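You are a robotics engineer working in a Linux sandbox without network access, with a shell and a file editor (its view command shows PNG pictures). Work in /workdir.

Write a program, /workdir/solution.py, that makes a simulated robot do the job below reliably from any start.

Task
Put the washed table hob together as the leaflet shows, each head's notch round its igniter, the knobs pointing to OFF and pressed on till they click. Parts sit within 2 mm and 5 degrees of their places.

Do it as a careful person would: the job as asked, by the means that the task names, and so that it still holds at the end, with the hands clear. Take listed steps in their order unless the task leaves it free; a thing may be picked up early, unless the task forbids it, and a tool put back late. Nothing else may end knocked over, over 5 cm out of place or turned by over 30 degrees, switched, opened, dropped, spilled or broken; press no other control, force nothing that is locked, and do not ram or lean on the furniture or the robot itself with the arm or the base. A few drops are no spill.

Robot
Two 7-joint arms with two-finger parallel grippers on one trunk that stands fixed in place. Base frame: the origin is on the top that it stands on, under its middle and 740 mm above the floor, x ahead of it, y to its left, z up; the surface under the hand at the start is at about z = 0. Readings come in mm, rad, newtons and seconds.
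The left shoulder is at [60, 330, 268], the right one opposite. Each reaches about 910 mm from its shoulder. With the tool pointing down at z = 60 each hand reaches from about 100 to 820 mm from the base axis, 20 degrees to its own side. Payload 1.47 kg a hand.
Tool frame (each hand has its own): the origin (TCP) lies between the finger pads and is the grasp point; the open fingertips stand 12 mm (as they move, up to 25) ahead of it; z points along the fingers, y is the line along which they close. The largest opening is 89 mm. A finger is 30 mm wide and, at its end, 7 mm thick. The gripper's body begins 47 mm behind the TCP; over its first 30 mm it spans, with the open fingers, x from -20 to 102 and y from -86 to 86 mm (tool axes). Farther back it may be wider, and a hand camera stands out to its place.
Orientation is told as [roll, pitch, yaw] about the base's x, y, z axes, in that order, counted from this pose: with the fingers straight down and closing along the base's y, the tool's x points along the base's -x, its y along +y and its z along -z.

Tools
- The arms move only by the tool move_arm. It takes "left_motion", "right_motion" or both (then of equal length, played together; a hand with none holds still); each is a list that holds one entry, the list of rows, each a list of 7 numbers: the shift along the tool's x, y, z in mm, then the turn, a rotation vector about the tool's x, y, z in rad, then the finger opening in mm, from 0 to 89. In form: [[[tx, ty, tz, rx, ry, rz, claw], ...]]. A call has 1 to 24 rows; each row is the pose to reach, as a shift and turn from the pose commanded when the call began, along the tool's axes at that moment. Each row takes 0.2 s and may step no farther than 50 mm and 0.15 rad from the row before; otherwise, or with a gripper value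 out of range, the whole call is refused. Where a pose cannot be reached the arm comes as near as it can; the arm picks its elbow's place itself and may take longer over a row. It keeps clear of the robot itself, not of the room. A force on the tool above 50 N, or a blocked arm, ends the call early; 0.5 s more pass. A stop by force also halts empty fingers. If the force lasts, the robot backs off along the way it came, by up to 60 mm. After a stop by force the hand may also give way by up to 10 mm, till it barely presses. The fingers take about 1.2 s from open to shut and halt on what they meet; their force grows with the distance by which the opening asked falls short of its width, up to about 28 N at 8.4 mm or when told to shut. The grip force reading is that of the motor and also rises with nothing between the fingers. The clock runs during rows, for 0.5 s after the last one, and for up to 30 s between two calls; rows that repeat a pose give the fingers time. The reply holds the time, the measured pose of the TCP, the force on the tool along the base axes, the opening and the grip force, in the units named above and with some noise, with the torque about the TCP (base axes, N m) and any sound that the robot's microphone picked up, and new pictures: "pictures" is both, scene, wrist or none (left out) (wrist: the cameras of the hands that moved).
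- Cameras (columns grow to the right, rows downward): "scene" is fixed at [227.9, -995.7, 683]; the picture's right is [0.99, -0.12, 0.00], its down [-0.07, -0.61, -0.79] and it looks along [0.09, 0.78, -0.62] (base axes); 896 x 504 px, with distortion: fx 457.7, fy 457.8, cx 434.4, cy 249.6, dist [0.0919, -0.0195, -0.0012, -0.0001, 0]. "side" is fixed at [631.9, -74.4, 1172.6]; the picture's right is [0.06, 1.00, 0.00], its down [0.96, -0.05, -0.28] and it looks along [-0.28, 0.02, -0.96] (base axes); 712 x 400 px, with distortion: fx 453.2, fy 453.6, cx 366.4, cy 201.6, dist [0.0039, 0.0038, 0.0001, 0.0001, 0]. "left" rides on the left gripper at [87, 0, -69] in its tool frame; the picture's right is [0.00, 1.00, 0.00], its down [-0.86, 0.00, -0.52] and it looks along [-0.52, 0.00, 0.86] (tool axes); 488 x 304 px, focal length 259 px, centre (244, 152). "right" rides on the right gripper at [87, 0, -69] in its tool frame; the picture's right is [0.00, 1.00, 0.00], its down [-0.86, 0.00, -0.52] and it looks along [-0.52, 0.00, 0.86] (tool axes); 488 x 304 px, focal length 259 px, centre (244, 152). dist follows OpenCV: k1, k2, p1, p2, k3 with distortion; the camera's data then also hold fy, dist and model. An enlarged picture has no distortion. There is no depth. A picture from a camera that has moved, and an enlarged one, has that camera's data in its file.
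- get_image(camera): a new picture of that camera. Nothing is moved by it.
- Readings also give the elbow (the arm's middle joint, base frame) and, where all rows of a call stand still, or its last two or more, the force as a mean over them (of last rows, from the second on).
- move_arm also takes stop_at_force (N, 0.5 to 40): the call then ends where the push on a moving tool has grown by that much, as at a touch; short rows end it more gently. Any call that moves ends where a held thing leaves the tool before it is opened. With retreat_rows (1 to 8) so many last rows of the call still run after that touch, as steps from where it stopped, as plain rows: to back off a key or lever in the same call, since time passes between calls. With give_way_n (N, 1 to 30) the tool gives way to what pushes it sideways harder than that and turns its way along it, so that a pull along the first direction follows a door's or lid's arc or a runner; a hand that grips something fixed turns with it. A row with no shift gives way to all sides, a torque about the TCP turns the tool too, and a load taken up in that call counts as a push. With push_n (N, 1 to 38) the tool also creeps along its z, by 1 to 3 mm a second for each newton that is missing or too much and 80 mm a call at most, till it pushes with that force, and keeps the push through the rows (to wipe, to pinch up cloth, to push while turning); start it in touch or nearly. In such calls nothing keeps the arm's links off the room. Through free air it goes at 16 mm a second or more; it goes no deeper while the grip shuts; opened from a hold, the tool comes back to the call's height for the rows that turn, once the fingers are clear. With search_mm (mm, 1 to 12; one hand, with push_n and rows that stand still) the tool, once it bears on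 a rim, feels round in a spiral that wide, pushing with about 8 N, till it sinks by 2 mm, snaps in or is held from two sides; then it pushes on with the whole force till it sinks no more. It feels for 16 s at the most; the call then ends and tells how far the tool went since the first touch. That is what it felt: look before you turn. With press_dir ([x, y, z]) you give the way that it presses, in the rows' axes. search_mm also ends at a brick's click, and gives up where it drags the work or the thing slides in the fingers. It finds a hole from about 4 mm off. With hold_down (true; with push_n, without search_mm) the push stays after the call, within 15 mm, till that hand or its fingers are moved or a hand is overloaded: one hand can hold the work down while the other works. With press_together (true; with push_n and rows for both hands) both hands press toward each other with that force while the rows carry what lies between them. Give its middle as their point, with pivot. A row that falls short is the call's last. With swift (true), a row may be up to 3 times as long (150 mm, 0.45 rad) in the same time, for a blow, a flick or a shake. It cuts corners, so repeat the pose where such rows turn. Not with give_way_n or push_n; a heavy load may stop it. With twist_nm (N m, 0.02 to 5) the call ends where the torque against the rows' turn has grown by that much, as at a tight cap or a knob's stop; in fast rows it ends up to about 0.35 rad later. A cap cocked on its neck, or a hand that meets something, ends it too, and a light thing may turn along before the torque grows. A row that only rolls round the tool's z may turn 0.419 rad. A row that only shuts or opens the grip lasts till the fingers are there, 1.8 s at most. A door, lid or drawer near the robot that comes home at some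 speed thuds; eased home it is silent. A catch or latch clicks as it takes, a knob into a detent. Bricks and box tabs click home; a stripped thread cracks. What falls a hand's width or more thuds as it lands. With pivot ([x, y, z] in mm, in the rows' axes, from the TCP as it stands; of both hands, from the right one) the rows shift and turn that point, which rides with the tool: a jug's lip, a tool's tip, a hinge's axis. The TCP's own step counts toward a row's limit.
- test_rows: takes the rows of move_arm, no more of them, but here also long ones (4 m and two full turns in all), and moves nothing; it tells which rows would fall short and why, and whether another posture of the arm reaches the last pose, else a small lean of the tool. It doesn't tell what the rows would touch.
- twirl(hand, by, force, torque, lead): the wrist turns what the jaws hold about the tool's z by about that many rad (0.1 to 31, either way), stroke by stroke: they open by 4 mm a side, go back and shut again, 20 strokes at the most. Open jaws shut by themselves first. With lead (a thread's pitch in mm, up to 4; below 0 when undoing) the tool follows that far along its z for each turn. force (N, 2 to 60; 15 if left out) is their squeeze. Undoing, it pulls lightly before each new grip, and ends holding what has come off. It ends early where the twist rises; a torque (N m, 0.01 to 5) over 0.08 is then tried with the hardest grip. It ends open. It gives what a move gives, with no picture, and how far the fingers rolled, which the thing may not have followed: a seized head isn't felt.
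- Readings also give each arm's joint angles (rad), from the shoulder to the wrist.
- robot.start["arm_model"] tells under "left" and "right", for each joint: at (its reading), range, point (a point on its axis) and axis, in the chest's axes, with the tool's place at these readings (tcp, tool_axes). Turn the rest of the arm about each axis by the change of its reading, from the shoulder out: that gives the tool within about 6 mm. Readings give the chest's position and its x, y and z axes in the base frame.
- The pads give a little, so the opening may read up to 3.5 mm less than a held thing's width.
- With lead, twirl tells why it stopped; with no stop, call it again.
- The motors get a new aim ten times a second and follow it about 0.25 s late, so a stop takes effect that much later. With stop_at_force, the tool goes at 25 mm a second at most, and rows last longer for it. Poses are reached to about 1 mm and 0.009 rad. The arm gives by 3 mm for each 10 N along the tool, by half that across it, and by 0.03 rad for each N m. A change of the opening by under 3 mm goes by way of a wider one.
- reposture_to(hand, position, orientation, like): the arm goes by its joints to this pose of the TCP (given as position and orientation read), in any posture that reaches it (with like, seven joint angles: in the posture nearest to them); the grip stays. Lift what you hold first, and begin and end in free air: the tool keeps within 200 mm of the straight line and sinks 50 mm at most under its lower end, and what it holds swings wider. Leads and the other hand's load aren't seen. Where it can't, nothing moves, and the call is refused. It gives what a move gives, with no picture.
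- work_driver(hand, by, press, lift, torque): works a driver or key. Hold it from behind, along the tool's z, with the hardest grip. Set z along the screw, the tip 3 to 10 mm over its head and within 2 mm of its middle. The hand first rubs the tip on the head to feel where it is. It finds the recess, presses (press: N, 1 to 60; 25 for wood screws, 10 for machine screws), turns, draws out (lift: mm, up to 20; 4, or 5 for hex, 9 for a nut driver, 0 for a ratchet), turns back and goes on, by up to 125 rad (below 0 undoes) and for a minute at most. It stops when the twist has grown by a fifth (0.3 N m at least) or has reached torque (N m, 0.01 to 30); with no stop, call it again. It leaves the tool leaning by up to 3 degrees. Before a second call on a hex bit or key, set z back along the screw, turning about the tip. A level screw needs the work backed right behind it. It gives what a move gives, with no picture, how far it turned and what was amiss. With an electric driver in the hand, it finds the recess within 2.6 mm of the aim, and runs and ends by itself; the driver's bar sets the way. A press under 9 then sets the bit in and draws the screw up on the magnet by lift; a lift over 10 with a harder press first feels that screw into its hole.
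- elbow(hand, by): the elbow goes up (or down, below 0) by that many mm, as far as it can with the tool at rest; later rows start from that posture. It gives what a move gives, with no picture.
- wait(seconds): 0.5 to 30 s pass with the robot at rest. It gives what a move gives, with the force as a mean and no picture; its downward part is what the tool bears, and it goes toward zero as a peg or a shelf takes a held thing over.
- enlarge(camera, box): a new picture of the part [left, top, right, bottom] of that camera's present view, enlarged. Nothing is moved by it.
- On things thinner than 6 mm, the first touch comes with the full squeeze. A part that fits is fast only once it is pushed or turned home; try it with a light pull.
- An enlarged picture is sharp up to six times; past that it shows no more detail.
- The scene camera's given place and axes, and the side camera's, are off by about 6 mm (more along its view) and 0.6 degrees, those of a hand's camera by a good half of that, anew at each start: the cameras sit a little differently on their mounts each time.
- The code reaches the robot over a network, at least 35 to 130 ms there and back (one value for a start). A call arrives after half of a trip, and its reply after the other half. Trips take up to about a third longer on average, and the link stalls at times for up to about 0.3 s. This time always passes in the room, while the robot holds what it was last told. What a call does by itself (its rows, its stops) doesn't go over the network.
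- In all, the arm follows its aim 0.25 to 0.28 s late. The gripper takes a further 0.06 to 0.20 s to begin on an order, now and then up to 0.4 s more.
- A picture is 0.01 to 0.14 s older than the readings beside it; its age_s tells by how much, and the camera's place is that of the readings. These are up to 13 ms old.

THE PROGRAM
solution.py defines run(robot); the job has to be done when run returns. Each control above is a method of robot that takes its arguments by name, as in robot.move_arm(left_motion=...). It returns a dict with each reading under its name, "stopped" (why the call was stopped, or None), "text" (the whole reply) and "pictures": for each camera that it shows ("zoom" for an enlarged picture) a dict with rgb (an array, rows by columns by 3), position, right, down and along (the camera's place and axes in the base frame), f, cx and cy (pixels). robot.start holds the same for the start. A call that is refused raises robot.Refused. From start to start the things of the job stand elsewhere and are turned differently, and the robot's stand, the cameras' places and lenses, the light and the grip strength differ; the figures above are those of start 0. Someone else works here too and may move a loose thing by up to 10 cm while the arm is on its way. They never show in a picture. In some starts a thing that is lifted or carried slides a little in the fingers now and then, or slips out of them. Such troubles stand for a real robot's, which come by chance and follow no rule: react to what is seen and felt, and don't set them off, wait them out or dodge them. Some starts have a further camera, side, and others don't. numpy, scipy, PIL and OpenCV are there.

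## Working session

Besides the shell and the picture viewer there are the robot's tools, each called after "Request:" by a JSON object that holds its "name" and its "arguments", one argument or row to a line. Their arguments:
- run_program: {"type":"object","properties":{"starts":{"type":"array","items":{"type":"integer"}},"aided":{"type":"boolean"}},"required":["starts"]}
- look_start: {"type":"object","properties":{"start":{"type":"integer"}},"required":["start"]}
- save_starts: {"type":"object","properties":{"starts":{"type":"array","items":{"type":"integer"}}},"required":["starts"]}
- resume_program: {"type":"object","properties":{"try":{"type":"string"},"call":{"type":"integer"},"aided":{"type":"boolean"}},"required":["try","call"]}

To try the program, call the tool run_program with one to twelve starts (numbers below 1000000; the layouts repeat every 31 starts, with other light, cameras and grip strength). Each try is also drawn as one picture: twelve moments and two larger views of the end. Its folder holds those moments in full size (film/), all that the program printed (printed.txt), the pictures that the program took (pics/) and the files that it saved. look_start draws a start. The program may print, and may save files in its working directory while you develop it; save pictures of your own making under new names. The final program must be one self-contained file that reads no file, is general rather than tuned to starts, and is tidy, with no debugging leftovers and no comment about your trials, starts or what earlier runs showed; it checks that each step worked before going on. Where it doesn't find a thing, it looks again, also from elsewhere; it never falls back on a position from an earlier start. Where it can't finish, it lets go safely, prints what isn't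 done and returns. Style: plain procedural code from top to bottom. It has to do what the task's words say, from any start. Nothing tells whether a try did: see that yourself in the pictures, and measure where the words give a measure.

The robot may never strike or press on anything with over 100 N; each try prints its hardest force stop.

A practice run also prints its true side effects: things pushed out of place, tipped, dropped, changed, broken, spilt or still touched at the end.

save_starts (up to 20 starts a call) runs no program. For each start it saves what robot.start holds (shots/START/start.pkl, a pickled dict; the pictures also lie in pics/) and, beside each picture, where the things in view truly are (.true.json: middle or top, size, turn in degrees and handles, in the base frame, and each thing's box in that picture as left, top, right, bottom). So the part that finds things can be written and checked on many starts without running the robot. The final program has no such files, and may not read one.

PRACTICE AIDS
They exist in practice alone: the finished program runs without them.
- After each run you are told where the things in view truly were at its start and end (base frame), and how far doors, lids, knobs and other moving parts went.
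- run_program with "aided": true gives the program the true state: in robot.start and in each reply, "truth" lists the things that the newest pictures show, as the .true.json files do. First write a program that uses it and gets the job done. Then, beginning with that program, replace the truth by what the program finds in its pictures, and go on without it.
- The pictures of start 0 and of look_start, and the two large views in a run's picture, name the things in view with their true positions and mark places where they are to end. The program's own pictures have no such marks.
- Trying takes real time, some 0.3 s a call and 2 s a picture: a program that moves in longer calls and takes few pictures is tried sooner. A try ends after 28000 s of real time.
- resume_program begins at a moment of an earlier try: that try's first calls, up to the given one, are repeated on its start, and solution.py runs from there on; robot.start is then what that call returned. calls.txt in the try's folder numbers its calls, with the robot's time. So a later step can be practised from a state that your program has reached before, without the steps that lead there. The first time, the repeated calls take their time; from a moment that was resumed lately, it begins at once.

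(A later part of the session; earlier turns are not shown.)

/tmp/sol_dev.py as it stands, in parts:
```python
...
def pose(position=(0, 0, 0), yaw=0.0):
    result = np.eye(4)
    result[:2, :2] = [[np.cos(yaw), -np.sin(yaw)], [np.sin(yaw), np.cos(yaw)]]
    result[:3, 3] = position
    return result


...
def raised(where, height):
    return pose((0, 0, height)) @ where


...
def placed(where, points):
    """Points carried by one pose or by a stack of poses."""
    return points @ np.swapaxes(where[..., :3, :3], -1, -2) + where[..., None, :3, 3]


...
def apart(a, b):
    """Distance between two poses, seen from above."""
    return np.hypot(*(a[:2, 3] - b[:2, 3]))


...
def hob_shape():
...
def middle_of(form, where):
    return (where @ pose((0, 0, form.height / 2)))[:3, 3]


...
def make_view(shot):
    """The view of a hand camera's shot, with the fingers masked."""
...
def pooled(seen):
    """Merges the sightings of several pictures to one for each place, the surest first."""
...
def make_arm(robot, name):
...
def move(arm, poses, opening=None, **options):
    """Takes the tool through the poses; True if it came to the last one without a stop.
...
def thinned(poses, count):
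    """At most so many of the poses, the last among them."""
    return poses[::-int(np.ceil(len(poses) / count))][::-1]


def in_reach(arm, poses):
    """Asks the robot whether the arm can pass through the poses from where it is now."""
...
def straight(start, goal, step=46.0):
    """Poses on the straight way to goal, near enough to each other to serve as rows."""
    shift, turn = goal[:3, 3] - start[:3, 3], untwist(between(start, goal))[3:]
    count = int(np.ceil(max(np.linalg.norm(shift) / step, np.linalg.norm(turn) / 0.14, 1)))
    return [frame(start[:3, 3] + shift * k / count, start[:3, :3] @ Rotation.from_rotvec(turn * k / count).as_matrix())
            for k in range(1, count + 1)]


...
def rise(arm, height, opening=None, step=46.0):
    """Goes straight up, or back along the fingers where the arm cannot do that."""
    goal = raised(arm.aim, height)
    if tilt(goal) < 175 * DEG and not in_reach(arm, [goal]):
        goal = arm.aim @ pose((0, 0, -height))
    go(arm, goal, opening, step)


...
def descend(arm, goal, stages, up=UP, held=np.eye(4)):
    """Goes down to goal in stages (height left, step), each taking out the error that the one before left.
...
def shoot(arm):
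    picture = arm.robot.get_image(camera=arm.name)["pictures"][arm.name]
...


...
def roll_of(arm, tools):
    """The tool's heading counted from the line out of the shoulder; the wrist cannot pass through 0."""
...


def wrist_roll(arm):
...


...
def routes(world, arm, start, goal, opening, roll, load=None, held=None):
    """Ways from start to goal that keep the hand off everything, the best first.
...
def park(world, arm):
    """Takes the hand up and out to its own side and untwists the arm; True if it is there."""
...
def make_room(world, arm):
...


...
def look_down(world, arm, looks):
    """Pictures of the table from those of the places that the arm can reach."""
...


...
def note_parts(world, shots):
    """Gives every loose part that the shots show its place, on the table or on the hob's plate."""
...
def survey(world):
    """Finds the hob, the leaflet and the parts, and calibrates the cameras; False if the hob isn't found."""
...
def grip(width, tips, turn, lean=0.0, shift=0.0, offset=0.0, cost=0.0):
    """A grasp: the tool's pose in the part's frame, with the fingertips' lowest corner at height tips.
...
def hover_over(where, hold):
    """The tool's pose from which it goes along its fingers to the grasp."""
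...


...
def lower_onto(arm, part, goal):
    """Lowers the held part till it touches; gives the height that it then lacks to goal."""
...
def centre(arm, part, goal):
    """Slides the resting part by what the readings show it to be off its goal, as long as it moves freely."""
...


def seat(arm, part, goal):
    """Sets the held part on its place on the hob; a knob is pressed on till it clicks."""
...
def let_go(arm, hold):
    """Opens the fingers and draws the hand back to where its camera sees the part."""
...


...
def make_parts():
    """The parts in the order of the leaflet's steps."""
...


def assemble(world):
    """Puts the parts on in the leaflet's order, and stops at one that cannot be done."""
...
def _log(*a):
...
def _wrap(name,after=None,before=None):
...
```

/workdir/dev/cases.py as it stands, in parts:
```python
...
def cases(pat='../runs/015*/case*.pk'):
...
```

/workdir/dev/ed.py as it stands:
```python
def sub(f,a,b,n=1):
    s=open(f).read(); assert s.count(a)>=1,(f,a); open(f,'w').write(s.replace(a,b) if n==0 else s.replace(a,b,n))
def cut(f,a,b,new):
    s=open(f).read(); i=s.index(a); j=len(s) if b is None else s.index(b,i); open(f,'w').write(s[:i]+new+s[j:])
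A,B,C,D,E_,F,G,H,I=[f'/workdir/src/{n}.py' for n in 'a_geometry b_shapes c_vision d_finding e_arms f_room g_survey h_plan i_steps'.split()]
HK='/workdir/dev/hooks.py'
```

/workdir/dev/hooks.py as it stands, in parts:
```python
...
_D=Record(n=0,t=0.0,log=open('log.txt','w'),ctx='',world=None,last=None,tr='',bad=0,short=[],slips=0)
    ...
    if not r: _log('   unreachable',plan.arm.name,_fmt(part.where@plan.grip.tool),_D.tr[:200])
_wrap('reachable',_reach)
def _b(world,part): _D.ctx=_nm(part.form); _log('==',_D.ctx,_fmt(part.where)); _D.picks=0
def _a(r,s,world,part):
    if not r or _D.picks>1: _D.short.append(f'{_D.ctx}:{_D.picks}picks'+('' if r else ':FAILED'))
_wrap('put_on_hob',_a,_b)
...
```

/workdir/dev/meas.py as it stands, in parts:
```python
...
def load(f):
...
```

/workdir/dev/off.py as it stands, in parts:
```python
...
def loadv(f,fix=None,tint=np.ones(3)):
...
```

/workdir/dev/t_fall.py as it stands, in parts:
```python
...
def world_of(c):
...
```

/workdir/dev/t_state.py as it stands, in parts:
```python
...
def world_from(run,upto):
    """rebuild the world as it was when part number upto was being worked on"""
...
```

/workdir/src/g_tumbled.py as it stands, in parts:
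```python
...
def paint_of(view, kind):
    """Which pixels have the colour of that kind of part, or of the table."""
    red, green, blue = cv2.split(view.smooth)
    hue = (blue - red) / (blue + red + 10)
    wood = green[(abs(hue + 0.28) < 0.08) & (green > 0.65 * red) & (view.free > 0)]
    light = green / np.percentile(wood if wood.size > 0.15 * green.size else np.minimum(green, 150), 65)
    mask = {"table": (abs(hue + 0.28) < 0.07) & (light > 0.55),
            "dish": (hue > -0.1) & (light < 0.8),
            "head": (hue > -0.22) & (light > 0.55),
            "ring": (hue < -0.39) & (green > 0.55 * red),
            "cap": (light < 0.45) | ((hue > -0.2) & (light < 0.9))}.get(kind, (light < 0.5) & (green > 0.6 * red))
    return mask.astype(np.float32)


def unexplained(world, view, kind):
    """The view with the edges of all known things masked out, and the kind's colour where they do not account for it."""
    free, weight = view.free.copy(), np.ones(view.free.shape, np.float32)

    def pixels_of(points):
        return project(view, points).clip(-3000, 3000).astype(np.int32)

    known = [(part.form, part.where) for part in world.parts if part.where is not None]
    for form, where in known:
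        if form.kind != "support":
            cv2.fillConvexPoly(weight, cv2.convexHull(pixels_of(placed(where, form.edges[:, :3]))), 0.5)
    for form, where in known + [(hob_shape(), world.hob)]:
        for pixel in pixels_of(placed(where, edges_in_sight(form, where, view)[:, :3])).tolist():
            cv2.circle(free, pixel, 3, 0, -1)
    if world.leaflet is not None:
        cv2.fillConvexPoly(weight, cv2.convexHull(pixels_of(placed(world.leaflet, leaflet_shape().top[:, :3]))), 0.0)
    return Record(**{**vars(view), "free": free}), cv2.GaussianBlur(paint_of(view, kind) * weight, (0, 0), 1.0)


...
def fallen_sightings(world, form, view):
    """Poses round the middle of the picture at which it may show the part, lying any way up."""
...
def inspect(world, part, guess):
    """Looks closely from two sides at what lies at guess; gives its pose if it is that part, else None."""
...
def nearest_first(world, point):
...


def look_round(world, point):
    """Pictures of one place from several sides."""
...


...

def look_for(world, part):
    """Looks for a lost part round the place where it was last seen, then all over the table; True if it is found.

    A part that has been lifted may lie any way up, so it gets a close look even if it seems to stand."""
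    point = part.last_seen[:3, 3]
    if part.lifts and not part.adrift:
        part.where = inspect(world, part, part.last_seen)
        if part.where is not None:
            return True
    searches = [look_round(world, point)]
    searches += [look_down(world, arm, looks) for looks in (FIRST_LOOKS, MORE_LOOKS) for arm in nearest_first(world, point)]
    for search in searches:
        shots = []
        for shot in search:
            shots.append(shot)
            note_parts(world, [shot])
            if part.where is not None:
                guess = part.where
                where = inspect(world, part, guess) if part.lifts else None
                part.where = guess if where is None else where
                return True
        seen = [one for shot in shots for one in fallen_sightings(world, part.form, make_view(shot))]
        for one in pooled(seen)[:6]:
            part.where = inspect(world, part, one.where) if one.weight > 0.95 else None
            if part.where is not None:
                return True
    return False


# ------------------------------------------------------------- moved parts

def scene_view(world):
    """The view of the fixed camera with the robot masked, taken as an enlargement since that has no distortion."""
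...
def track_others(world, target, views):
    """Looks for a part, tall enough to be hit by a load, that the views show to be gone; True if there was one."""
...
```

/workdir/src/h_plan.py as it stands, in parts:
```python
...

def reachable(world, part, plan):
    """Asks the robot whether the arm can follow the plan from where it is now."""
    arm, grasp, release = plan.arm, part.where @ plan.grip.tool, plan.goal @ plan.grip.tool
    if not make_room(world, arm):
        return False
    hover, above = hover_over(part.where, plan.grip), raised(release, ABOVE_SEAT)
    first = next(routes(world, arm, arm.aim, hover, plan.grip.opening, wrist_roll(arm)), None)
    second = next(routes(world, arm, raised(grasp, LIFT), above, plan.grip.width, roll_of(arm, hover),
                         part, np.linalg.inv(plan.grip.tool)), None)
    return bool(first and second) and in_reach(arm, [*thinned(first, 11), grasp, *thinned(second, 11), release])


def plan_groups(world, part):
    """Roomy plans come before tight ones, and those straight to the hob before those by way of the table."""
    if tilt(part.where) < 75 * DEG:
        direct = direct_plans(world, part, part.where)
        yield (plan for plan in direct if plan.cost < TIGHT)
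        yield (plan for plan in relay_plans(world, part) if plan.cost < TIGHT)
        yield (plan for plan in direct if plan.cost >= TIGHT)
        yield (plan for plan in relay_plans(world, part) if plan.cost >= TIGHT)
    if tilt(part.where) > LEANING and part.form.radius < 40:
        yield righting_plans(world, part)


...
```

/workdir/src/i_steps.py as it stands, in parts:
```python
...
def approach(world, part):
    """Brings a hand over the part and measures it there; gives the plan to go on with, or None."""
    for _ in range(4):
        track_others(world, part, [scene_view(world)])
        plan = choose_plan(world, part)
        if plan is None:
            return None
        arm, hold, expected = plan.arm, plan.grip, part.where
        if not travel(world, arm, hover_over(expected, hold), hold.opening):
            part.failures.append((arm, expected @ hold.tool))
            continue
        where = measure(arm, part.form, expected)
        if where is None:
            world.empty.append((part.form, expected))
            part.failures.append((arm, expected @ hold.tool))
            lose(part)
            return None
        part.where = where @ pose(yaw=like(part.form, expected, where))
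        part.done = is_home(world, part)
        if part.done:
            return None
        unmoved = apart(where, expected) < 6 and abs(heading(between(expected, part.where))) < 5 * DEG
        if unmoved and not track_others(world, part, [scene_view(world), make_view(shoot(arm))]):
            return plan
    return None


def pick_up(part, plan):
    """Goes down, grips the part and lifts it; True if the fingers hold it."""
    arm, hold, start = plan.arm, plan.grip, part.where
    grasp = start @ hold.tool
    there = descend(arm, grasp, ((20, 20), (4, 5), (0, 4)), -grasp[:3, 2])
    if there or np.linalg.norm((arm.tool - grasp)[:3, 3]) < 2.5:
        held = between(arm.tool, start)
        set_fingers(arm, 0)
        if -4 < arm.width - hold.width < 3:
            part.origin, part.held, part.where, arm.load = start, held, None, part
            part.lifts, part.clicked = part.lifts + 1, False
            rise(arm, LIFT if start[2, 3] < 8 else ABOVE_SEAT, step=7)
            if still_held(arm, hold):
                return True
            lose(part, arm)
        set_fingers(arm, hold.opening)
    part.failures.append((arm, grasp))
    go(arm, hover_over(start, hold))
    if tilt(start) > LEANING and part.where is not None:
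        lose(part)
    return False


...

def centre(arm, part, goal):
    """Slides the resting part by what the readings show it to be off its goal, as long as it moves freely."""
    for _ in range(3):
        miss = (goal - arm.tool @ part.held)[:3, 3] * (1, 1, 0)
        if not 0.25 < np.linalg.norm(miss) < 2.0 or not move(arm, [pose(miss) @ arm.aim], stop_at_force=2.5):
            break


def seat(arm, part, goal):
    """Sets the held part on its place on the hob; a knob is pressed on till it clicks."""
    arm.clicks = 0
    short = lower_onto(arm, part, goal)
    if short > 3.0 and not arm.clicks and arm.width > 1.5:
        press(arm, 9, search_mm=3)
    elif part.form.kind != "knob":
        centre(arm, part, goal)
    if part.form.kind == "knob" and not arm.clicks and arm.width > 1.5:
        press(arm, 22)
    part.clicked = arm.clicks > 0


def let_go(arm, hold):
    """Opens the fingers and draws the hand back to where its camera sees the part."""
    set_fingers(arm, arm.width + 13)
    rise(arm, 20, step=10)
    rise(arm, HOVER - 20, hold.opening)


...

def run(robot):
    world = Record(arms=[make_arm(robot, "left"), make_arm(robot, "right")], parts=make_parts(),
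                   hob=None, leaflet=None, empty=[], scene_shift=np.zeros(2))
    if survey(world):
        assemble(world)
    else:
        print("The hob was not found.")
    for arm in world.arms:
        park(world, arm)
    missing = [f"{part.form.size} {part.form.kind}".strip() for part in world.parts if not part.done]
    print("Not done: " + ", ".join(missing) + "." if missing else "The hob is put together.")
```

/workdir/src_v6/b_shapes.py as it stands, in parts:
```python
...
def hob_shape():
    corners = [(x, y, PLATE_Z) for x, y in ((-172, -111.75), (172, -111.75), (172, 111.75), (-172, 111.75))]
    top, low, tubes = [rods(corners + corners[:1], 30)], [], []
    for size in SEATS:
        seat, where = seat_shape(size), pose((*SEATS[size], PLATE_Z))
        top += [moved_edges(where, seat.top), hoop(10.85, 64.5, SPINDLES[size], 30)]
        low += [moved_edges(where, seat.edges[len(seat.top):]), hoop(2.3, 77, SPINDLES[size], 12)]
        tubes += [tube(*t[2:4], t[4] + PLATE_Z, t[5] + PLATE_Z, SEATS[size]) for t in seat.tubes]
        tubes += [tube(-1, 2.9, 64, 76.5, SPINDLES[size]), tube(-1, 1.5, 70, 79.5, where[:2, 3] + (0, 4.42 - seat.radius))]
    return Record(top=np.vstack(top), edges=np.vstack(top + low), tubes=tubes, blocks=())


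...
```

View /workdir/dev/b.png

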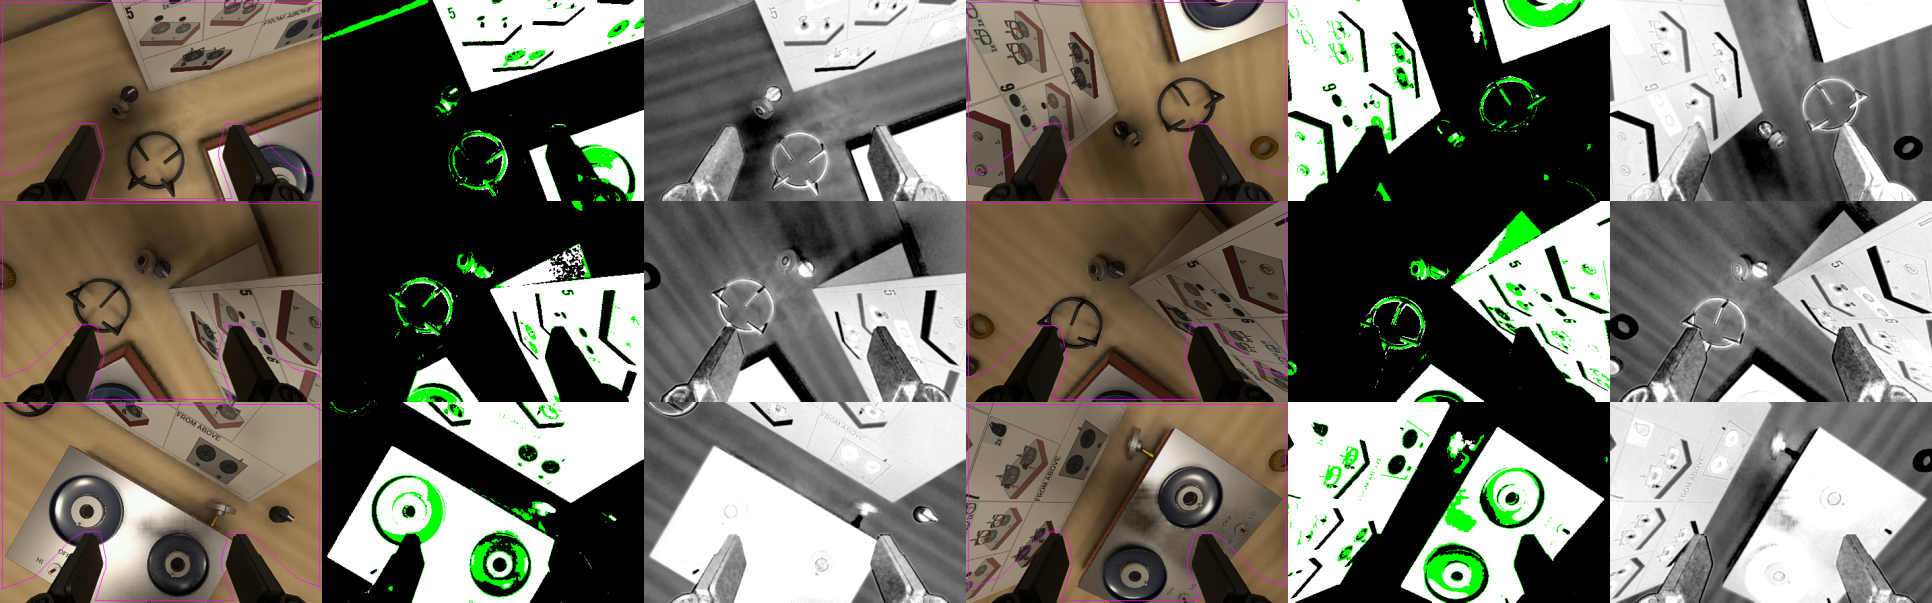

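```bash
cd /workdir/dev; cat t_fall.py | head -30; cat > t_fall8.py <<'E'
from t_state import *
import sys
CS=[]
w,p=world_from('../runs/017_start2',2); CS.append(('edge head',w,p.form,[f'../runs/017_start2/s0{f}.pkl' for f in range(51,55)],np.array([480,-230,28.])))
w,p=world_from('../runs/027_start153',3); CS.append(('153',w,p.form,[f'../runs/027_start153/s0{f}.pkl' for f in range(52,56)],np.array([570,203,18.])))
for c in cases():
    if (c.tilt>3 or c.c[2]>60) and c.shots and c.form.kind=='head': CS.append((f'{c.name} t{c.tilt} z{c.c[2]:.0f}',world_of(c),c.form,[c.dir+'/'+f for f in c.shots],c.c))
for name,w,F,shots,c in CS:
    seen=[o for f in shots for o in fallen_sightings(w,F,loadv(f))]
    P=pooled(seen)[:7]
    print(name,[f'{o.weight:.2f}'+('*' if np.linalg.norm(middle_of(F,o.where)-c)<20 else '') for o in P])
E
python3 t_fall8.py
python3 - <<'E'
exec(open('/workdir/dev/ed.py').read()); T='/workdir/src/g_tumbled.py'
sub(T,'"head": (hue > -0.22) & (light > 0.55),','"head": (hue > np.where(light < 0.6, -0.275, -0.22)) & (light > 0.3),')
E
echo; python3 t_fall8.py
python3 - <<'E'
exec(open('/workdir/dev/ed.py').read()); T='/workdir/src/g_tumbled.py'
sub(T,'''    for form, where in known:
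        if form.kind != "support":
            cv2.fillConvexPoly(weight, cv2.convexHull(pixels_of(placed(where, form.edges[:, :3]))), 0.5)
    for form, where in known + [(hob_shape(), world.hob)]:
        for pixel''','''    for form, where in known + [(hob_shape(), world.hob)]:
        if form.kind != "support" and (form.kind != "hob" or kind == "head"):
            cv2.fillConvexPoly(weight, cv2.convexHull(pixels_of(placed(where, form.edges[:, :3]))), 0.5)
        for pixel''')
sub(B,'return Record(top=np.vstack(top), edges','return Record(kind="hob", top=np.vstack(top), edges')
E
echo; python3 t_fall8.py
```

```text
from cases import *
def world_of(c):
    arms=[Record(name=n,side=k,shoulder=np.array([60,330.*k,268]),parked=False,aim=tool_pose((300,300*k,300),np.pi),load=None,width=89,opening=89,joints=[0]*7) for n,k in(('left',1),('right',-1))]
    w=Record(arms=arms,parts=make_parts(),hob=c.hob,leaflet=c.leaflet,table=c.table,empty=[])
    for p,(P,d) in zip(w.parts,c.parts): p.where=P; p.done=d
    return w
if __name__=='__main__':
  for c in cases():
    if (c.tilt>3 or c.c[2]>60) and c.name!="11:Lcap" and c.shots and (len(sys.argv)<2 or c.name in sys.argv):
        w=world_of(c); v=loadv(c.dir+'/'+c.shots[0]); t=time.time(); G=fallen_guesses(w,c.form,v,c.c+(c.near-c.c)*min(1,60/np.linalg.norm(c.near-c.c)))
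        d=[np.linalg.norm((middle_of(c.form,P)-c.c)[:2]) for m,P in G]; ok=[i for i,x in enumerate(d) if x<14]
        print(c.name,c.tilt,f'{time.time()-t:.1f}s off{np.linalg.norm((c.near-c.c)[:2]):.0f}','rank',ok[:1],*[f'[{G[i][0]:.2f} d{d[i]:.0f} dz{middle_of(c.form,G[i][1])[2]-c.c[2]:.0f} t{tilt(G[i][1])/DEG:.0f}]' for i in sorted(set([0]+ok[:2])) if G],'false',[f'{m:.2f}' for (m,P),x in zip(G,d) if x>35][:1],flush=True)
edge head ['0.98', '0.97', '0.95', '0.93', '0.93', '0.91', '0.91']
153 ['1.18', '1.13', '1.07', '1.05', '0.83', '0.81', '0.80']
0:Lhead t0 z74 ['1.14*', '0.95', '0.82', '0.82']
11:Lhead t180 z12 ['1.39*', '1.10', '1.09', '0.93', '0.89', '0.87', '0.84']
2:Lhead t0 z74 ['0.95*', '0.85']
24:Lhead t15 z76 ['1.38*', '1.20', '0.93', '0.88', '0.88', '0.83', '0.82']

edge head ['0.93', '0.89', '0.88', '0.88', '0.88*', '0.86', '0.85']
153 ['1.37*', '1.21', '1.12', '1.07', '1.06', '1.05', '1.02']
0:Lhead t0 z74 ['1.14*', '1.00', '0.86', '0.83']
11:Lhead t180 z12 ['1.39*', '1.01', '0.93', '0.90', '0.88', '0.88', '0.87']
2:Lhead t0 z74 ['0.91*', '0.85']
24:Lhead t15 z76 ['1.34*', '1.21', '0.98', '0.88', '0.86', '0.82']

edge head ['0.99', '0.93', '0.90', '0.86', '0.85', '0.84*', '0.84']
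153 ['1.36*', '1.12', '1.06', '1.03', '1.03', '1.00', '0.92']
0:Lhead t0 z74 ['1.06*', '1.00', '0.83']
11:Lhead t180 z12 ['1.39*', '0.90', '0.90', '0.89', '0.87', '0.85']
2:Lhead t0 z74 ['0.91*']
24:Lhead t15 z76 ['1.29*', '1.23', '1.10', '0.87', '0.82', '0.81']
```

```bash
cd /workdir; grep -n '"head": (hue' src/g_tumbled.py; sed -n '/^def unexplained/,/^def tilts/p' src/g_tumbled.py; grep -n 'kind="hob"' src/b_shapes.py; ls /tmp/bash_jobs.$UID | tail -3; pgrep -af python | head
```

```text
11:            "head": (hue > np.where(light < 0.6, -0.275, -0.22)) & (light > 0.3),
def unexplained(world, view, kind):
    """The view with the edges of all known things masked out, and the kind's colour where they do not account for it."""
    free, weight = view.free.copy(), np.ones(view.free.shape, np.float32)

    def pixels_of(points):
        return project(view, points).clip(-3000, 3000).astype(np.int32)

    known = [(part.form, part.where) for part in world.parts if part.where is not None]
    for form, where in known + [(hob_shape(), world.hob)]:
        if form.kind != "support" and (form.kind != "hob" or kind == "head"):
            cv2.fillConvexPoly(weight, cv2.convexHull(pixels_of(placed(where, form.edges[:, :3]))), 0.5)
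        for pixel in pixels_of(placed(where, edges_in_sight(form, where, view)[:, :3])).tolist():
            cv2.circle(free, pixel, 3, 0, -1)
    if world.leaflet is not None:
        cv2.fillConvexPoly(weight, cv2.convexHull(pixels_of(placed(world.leaflet, leaflet_shape().top[:, :3]))), 0.0)
    return Record(**{**vars(view), "free": free}), cv2.GaussianBlur(paint_of(view, kind) * weight, (0, 0), 1.0)


def tilts(step, most):
113:    return Record(kind="hob", top=np.vstack(top), edges=np.vstack(top + low), tubes=tubes, blocks=())
bccb12b5220c
f072cd485ea5
```

```bash
cd /workdir; python3 - <<'E'
exec(open('/workdir/dev/ed.py').read()); T='/workdir/src/g_tumbled.py'
sub(T,'''    for form, where in known + [(hob_shape(), world.hob)]:
        if form.kind != "support" and (form.kind != "hob" or kind == "head"):
            cv2.fillConvexPoly(weight, cv2.convexHull(pixels_of(placed(where, form.edges[:, :3]))), 0.5)
        for pixel''','''    for form, where in known:
        if form.kind != "support":
            cv2.fillConvexPoly(weight, cv2.convexHull(pixels_of(placed(where, form.edges[:, :3]))), 0.5)
    for form, where in known + [(hob_shape(), world.hob)]:
        for pixel''')
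sub(B,'return Record(kind="hob", top=','return Record(top=')
cut(T,'def look_for(world, part):','# ------------------------------------------------------------- moved parts','''def find_among(world, part, guesses):
    """Inspects the guesses in turn; True if one of them is the part."""
    for guess in guesses:
        part.where = inspect(world, part, guess)
        if part.where is not None:
            return True
    return False


def look_for(world, part):
    """Looks for a lost part round the place where it was last seen, then all over the table; True if it is found.

    A part that has been lifted may lie any way up, so it gets a close look even if it seems to stand."""
    if part.lifts and not part.adrift and find_among(world, part, [part.last_seen]):
        return True
    point, doubtful = part.last_seen[:3, 3], []
    searches = [look_round(world, point)]
    searches += [look_down(world, arm, looks)
                 for looks in (FIRST_LOOKS, MORE_LOOKS) for arm in nearest_first(world, point)]
    for search in searches:
        shots = []
        for shot in search:
            shots.append(shot)
            note_parts(world, [shot])
            guess = part.where
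            if guess is not None:
                if part.lifts and not find_among(world, part, [guess]):
                    part.where = guess
                return True
        seen = pooled([one for shot in shots for one in fallen_sightings(world, part.form, make_view(shot))])
        likely = [one.where for one in seen[:6] if one.weight > 0.95]
        if find_among(world, part, likely):
            return True
        doubtful += seen[len(likely):]
    return find_among(world, part, [one.where for one in pooled(doubtful)[:10]])


''')
cut(I,'def centre(arm, part, goal):','def seat(arm','''def centre(arm, part, goal):
    """Slides the resting part by what the readings show it to be off its goal, as long as it moves freely."""
    for _ in range(6):
        miss = (goal - arm.tool @ part.held)[:3, 3] * (1, 1, 0)
        if not 0.45 < np.linalg.norm(miss) < 2.5 or not move(arm, [pose(0.6 * miss) @ arm.aim], stop_at_force=2.5):
            break


''')
sub(I,'''    there = descend(arm, grasp, ((20, 20), (4, 5), (0, 4)), -grasp[:3, 2])
    if there or np.linalg.norm((arm.tool - grasp)[:3, 3]) < 2.5:''','''    descend(arm, grasp, ((20, 20), (4, 5), (0, 4)), -grasp[:3, 2])
    if np.linalg.norm((arm.tool - grasp)[:3, 3]) < 3:''')
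sub(I,'''        if unmoved and not track_others(world, part, [scene_view(world), make_view(shoot(arm))]):
            return plan
''','''        if unmoved and not track_others(world, part, [scene_view(world), make_view(shoot(arm))]):
            if can_carry(world, part, plan, straight(arm.aim, part.where @ hold.tool, 20)):
                return plan
            part.failures.append((arm, part.where @ hold.tool))
''')
cut(H,'def reachable(world, part, plan):','def plan_groups','''def can_carry(world, part, plan, lead):
    """Asks the robot whether the arm can go through the lead poses to the grasp and take the part to its goal."""
    arm, grasp, release = plan.arm, part.where @ plan.grip.tool, plan.goal @ plan.grip.tool
    roll = roll_of(arm, hover_over(part.where, plan.grip))
    ways = routes(world, arm, raised(grasp, LIFT), raised(release, ABOVE_SEAT), plan.grip.width, roll,
                  part, np.linalg.inv(plan.grip.tool))
    way = next(ways, None)
    return way is not None and in_reach(arm, [*lead, grasp, *thinned(way, 22 - len(lead)), release])


def reachable(world, part, plan):
    """Whether the arm can follow the plan from where it is now."""
    arm, hover = plan.arm, hover_over(part.where, plan.grip)
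    if not make_room(world, arm):
        return False
    way = next(routes(world, arm, arm.aim, hover, plan.grip.opening, wrist_roll(arm)), None)
    return way is not None and can_carry(world, part, plan, thinned(way, 11))


''')
sub(I,'def let_go(arm, hold):','def let_go(arm, opening):')
sub(I,'rise(arm, HOVER - 20, hold.opening)','rise(arm, HOVER - 20, opening)')
sub(I,'let_go(arm, hold)\n','let_go(arm, hold.opening)\n',0)
cut(I,'def run(robot):',None,'''def withdraw(world, arm):
    """Sets down whatever the arm still holds and takes the hand out of the way."""
    if arm.load is not None:
        lower_onto(arm, arm.load, raised(arm.aim @ arm.load.held, -30))
        arm.load = None
        let_go(arm, 89)
    park(world, arm)


def run(robot):
    world = Record(arms=[make_arm(robot, "left"), make_arm(robot, "right")], parts=make_parts(),
                   hob=None, leaflet=None, empty=[], scene_shift=np.zeros(2))
    try:
        if survey(world):
            assemble(world)
        else:
            print("The hob was not found.")
    except robot.Refused as refusal:
        print("The robot refused an order:", refusal)
    for arm in world.arms:
        withdraw(world, arm)
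    missing = [f"{part.form.size} {part.form.kind}".strip() for part in world.parts if not part.done]
    print("Not done: " + ", ".join(missing) + "." if missing else "The hob is put together.")
''')
sub(HK,"_wrap('reachable',_reach)","""_wrap('reachable',_reach)
def _cc(r,s,world,part,plan,lead):
    if not r and apart(plan.arm.aim,hover_over(part.where,plan.grip))<8 and len(lead)<7: _log('   refused at hover',_D.tr[:200]); _D.short.append('hover:'+_D.ctx)
_wrap('can_carry',_cc)""")
E
dev/build.sh; rm -rf src_v7; cp -r src src_v7; cd dev; cat t_cover.py | head -30
```

```text
2034 solution.py
from t_plan import *
if __name__=='__main__':
  for s in (map(int,sys.argv[1:]) if sys.argv[1:] else range(31)):
    w=mkworld(s); out=[]; t=time.time()
    for p in w.parts:
        if p.where is None: continue
        for leg in range(3):
            pl=next((q for g in plan_groups(w,p) for q in g),None)
            nm=p.form.size[:1].upper()+p.form.kind
            if pl is None: out.append(f'NOPLAN {nm} {p.where[:2,3]}'); p.where=open_goals(w,p)[0]; break
            a=pl.arm; G=p.where@pl.grip.tool; lean=(np.pi-tilt(G))/DEG
            if pl.purpose!='seat' or lean>20 or pl.cost>4 or (lean>1 and p.form.kind=='dish'): out.append(f"{'' if pl.purpose=='seat' else 'RELAY '}{nm}{p.where[:2,3].astype(int).tolist()} {a.name[0]} lean{lean:.0f} c{pl.cost:.1f};")
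            p.where=pl.goal
            if pl.purpose=='seat': break
        p.done=True
    print(s,f'{time.time()-t:.0f}s',*out,flush=True)
```

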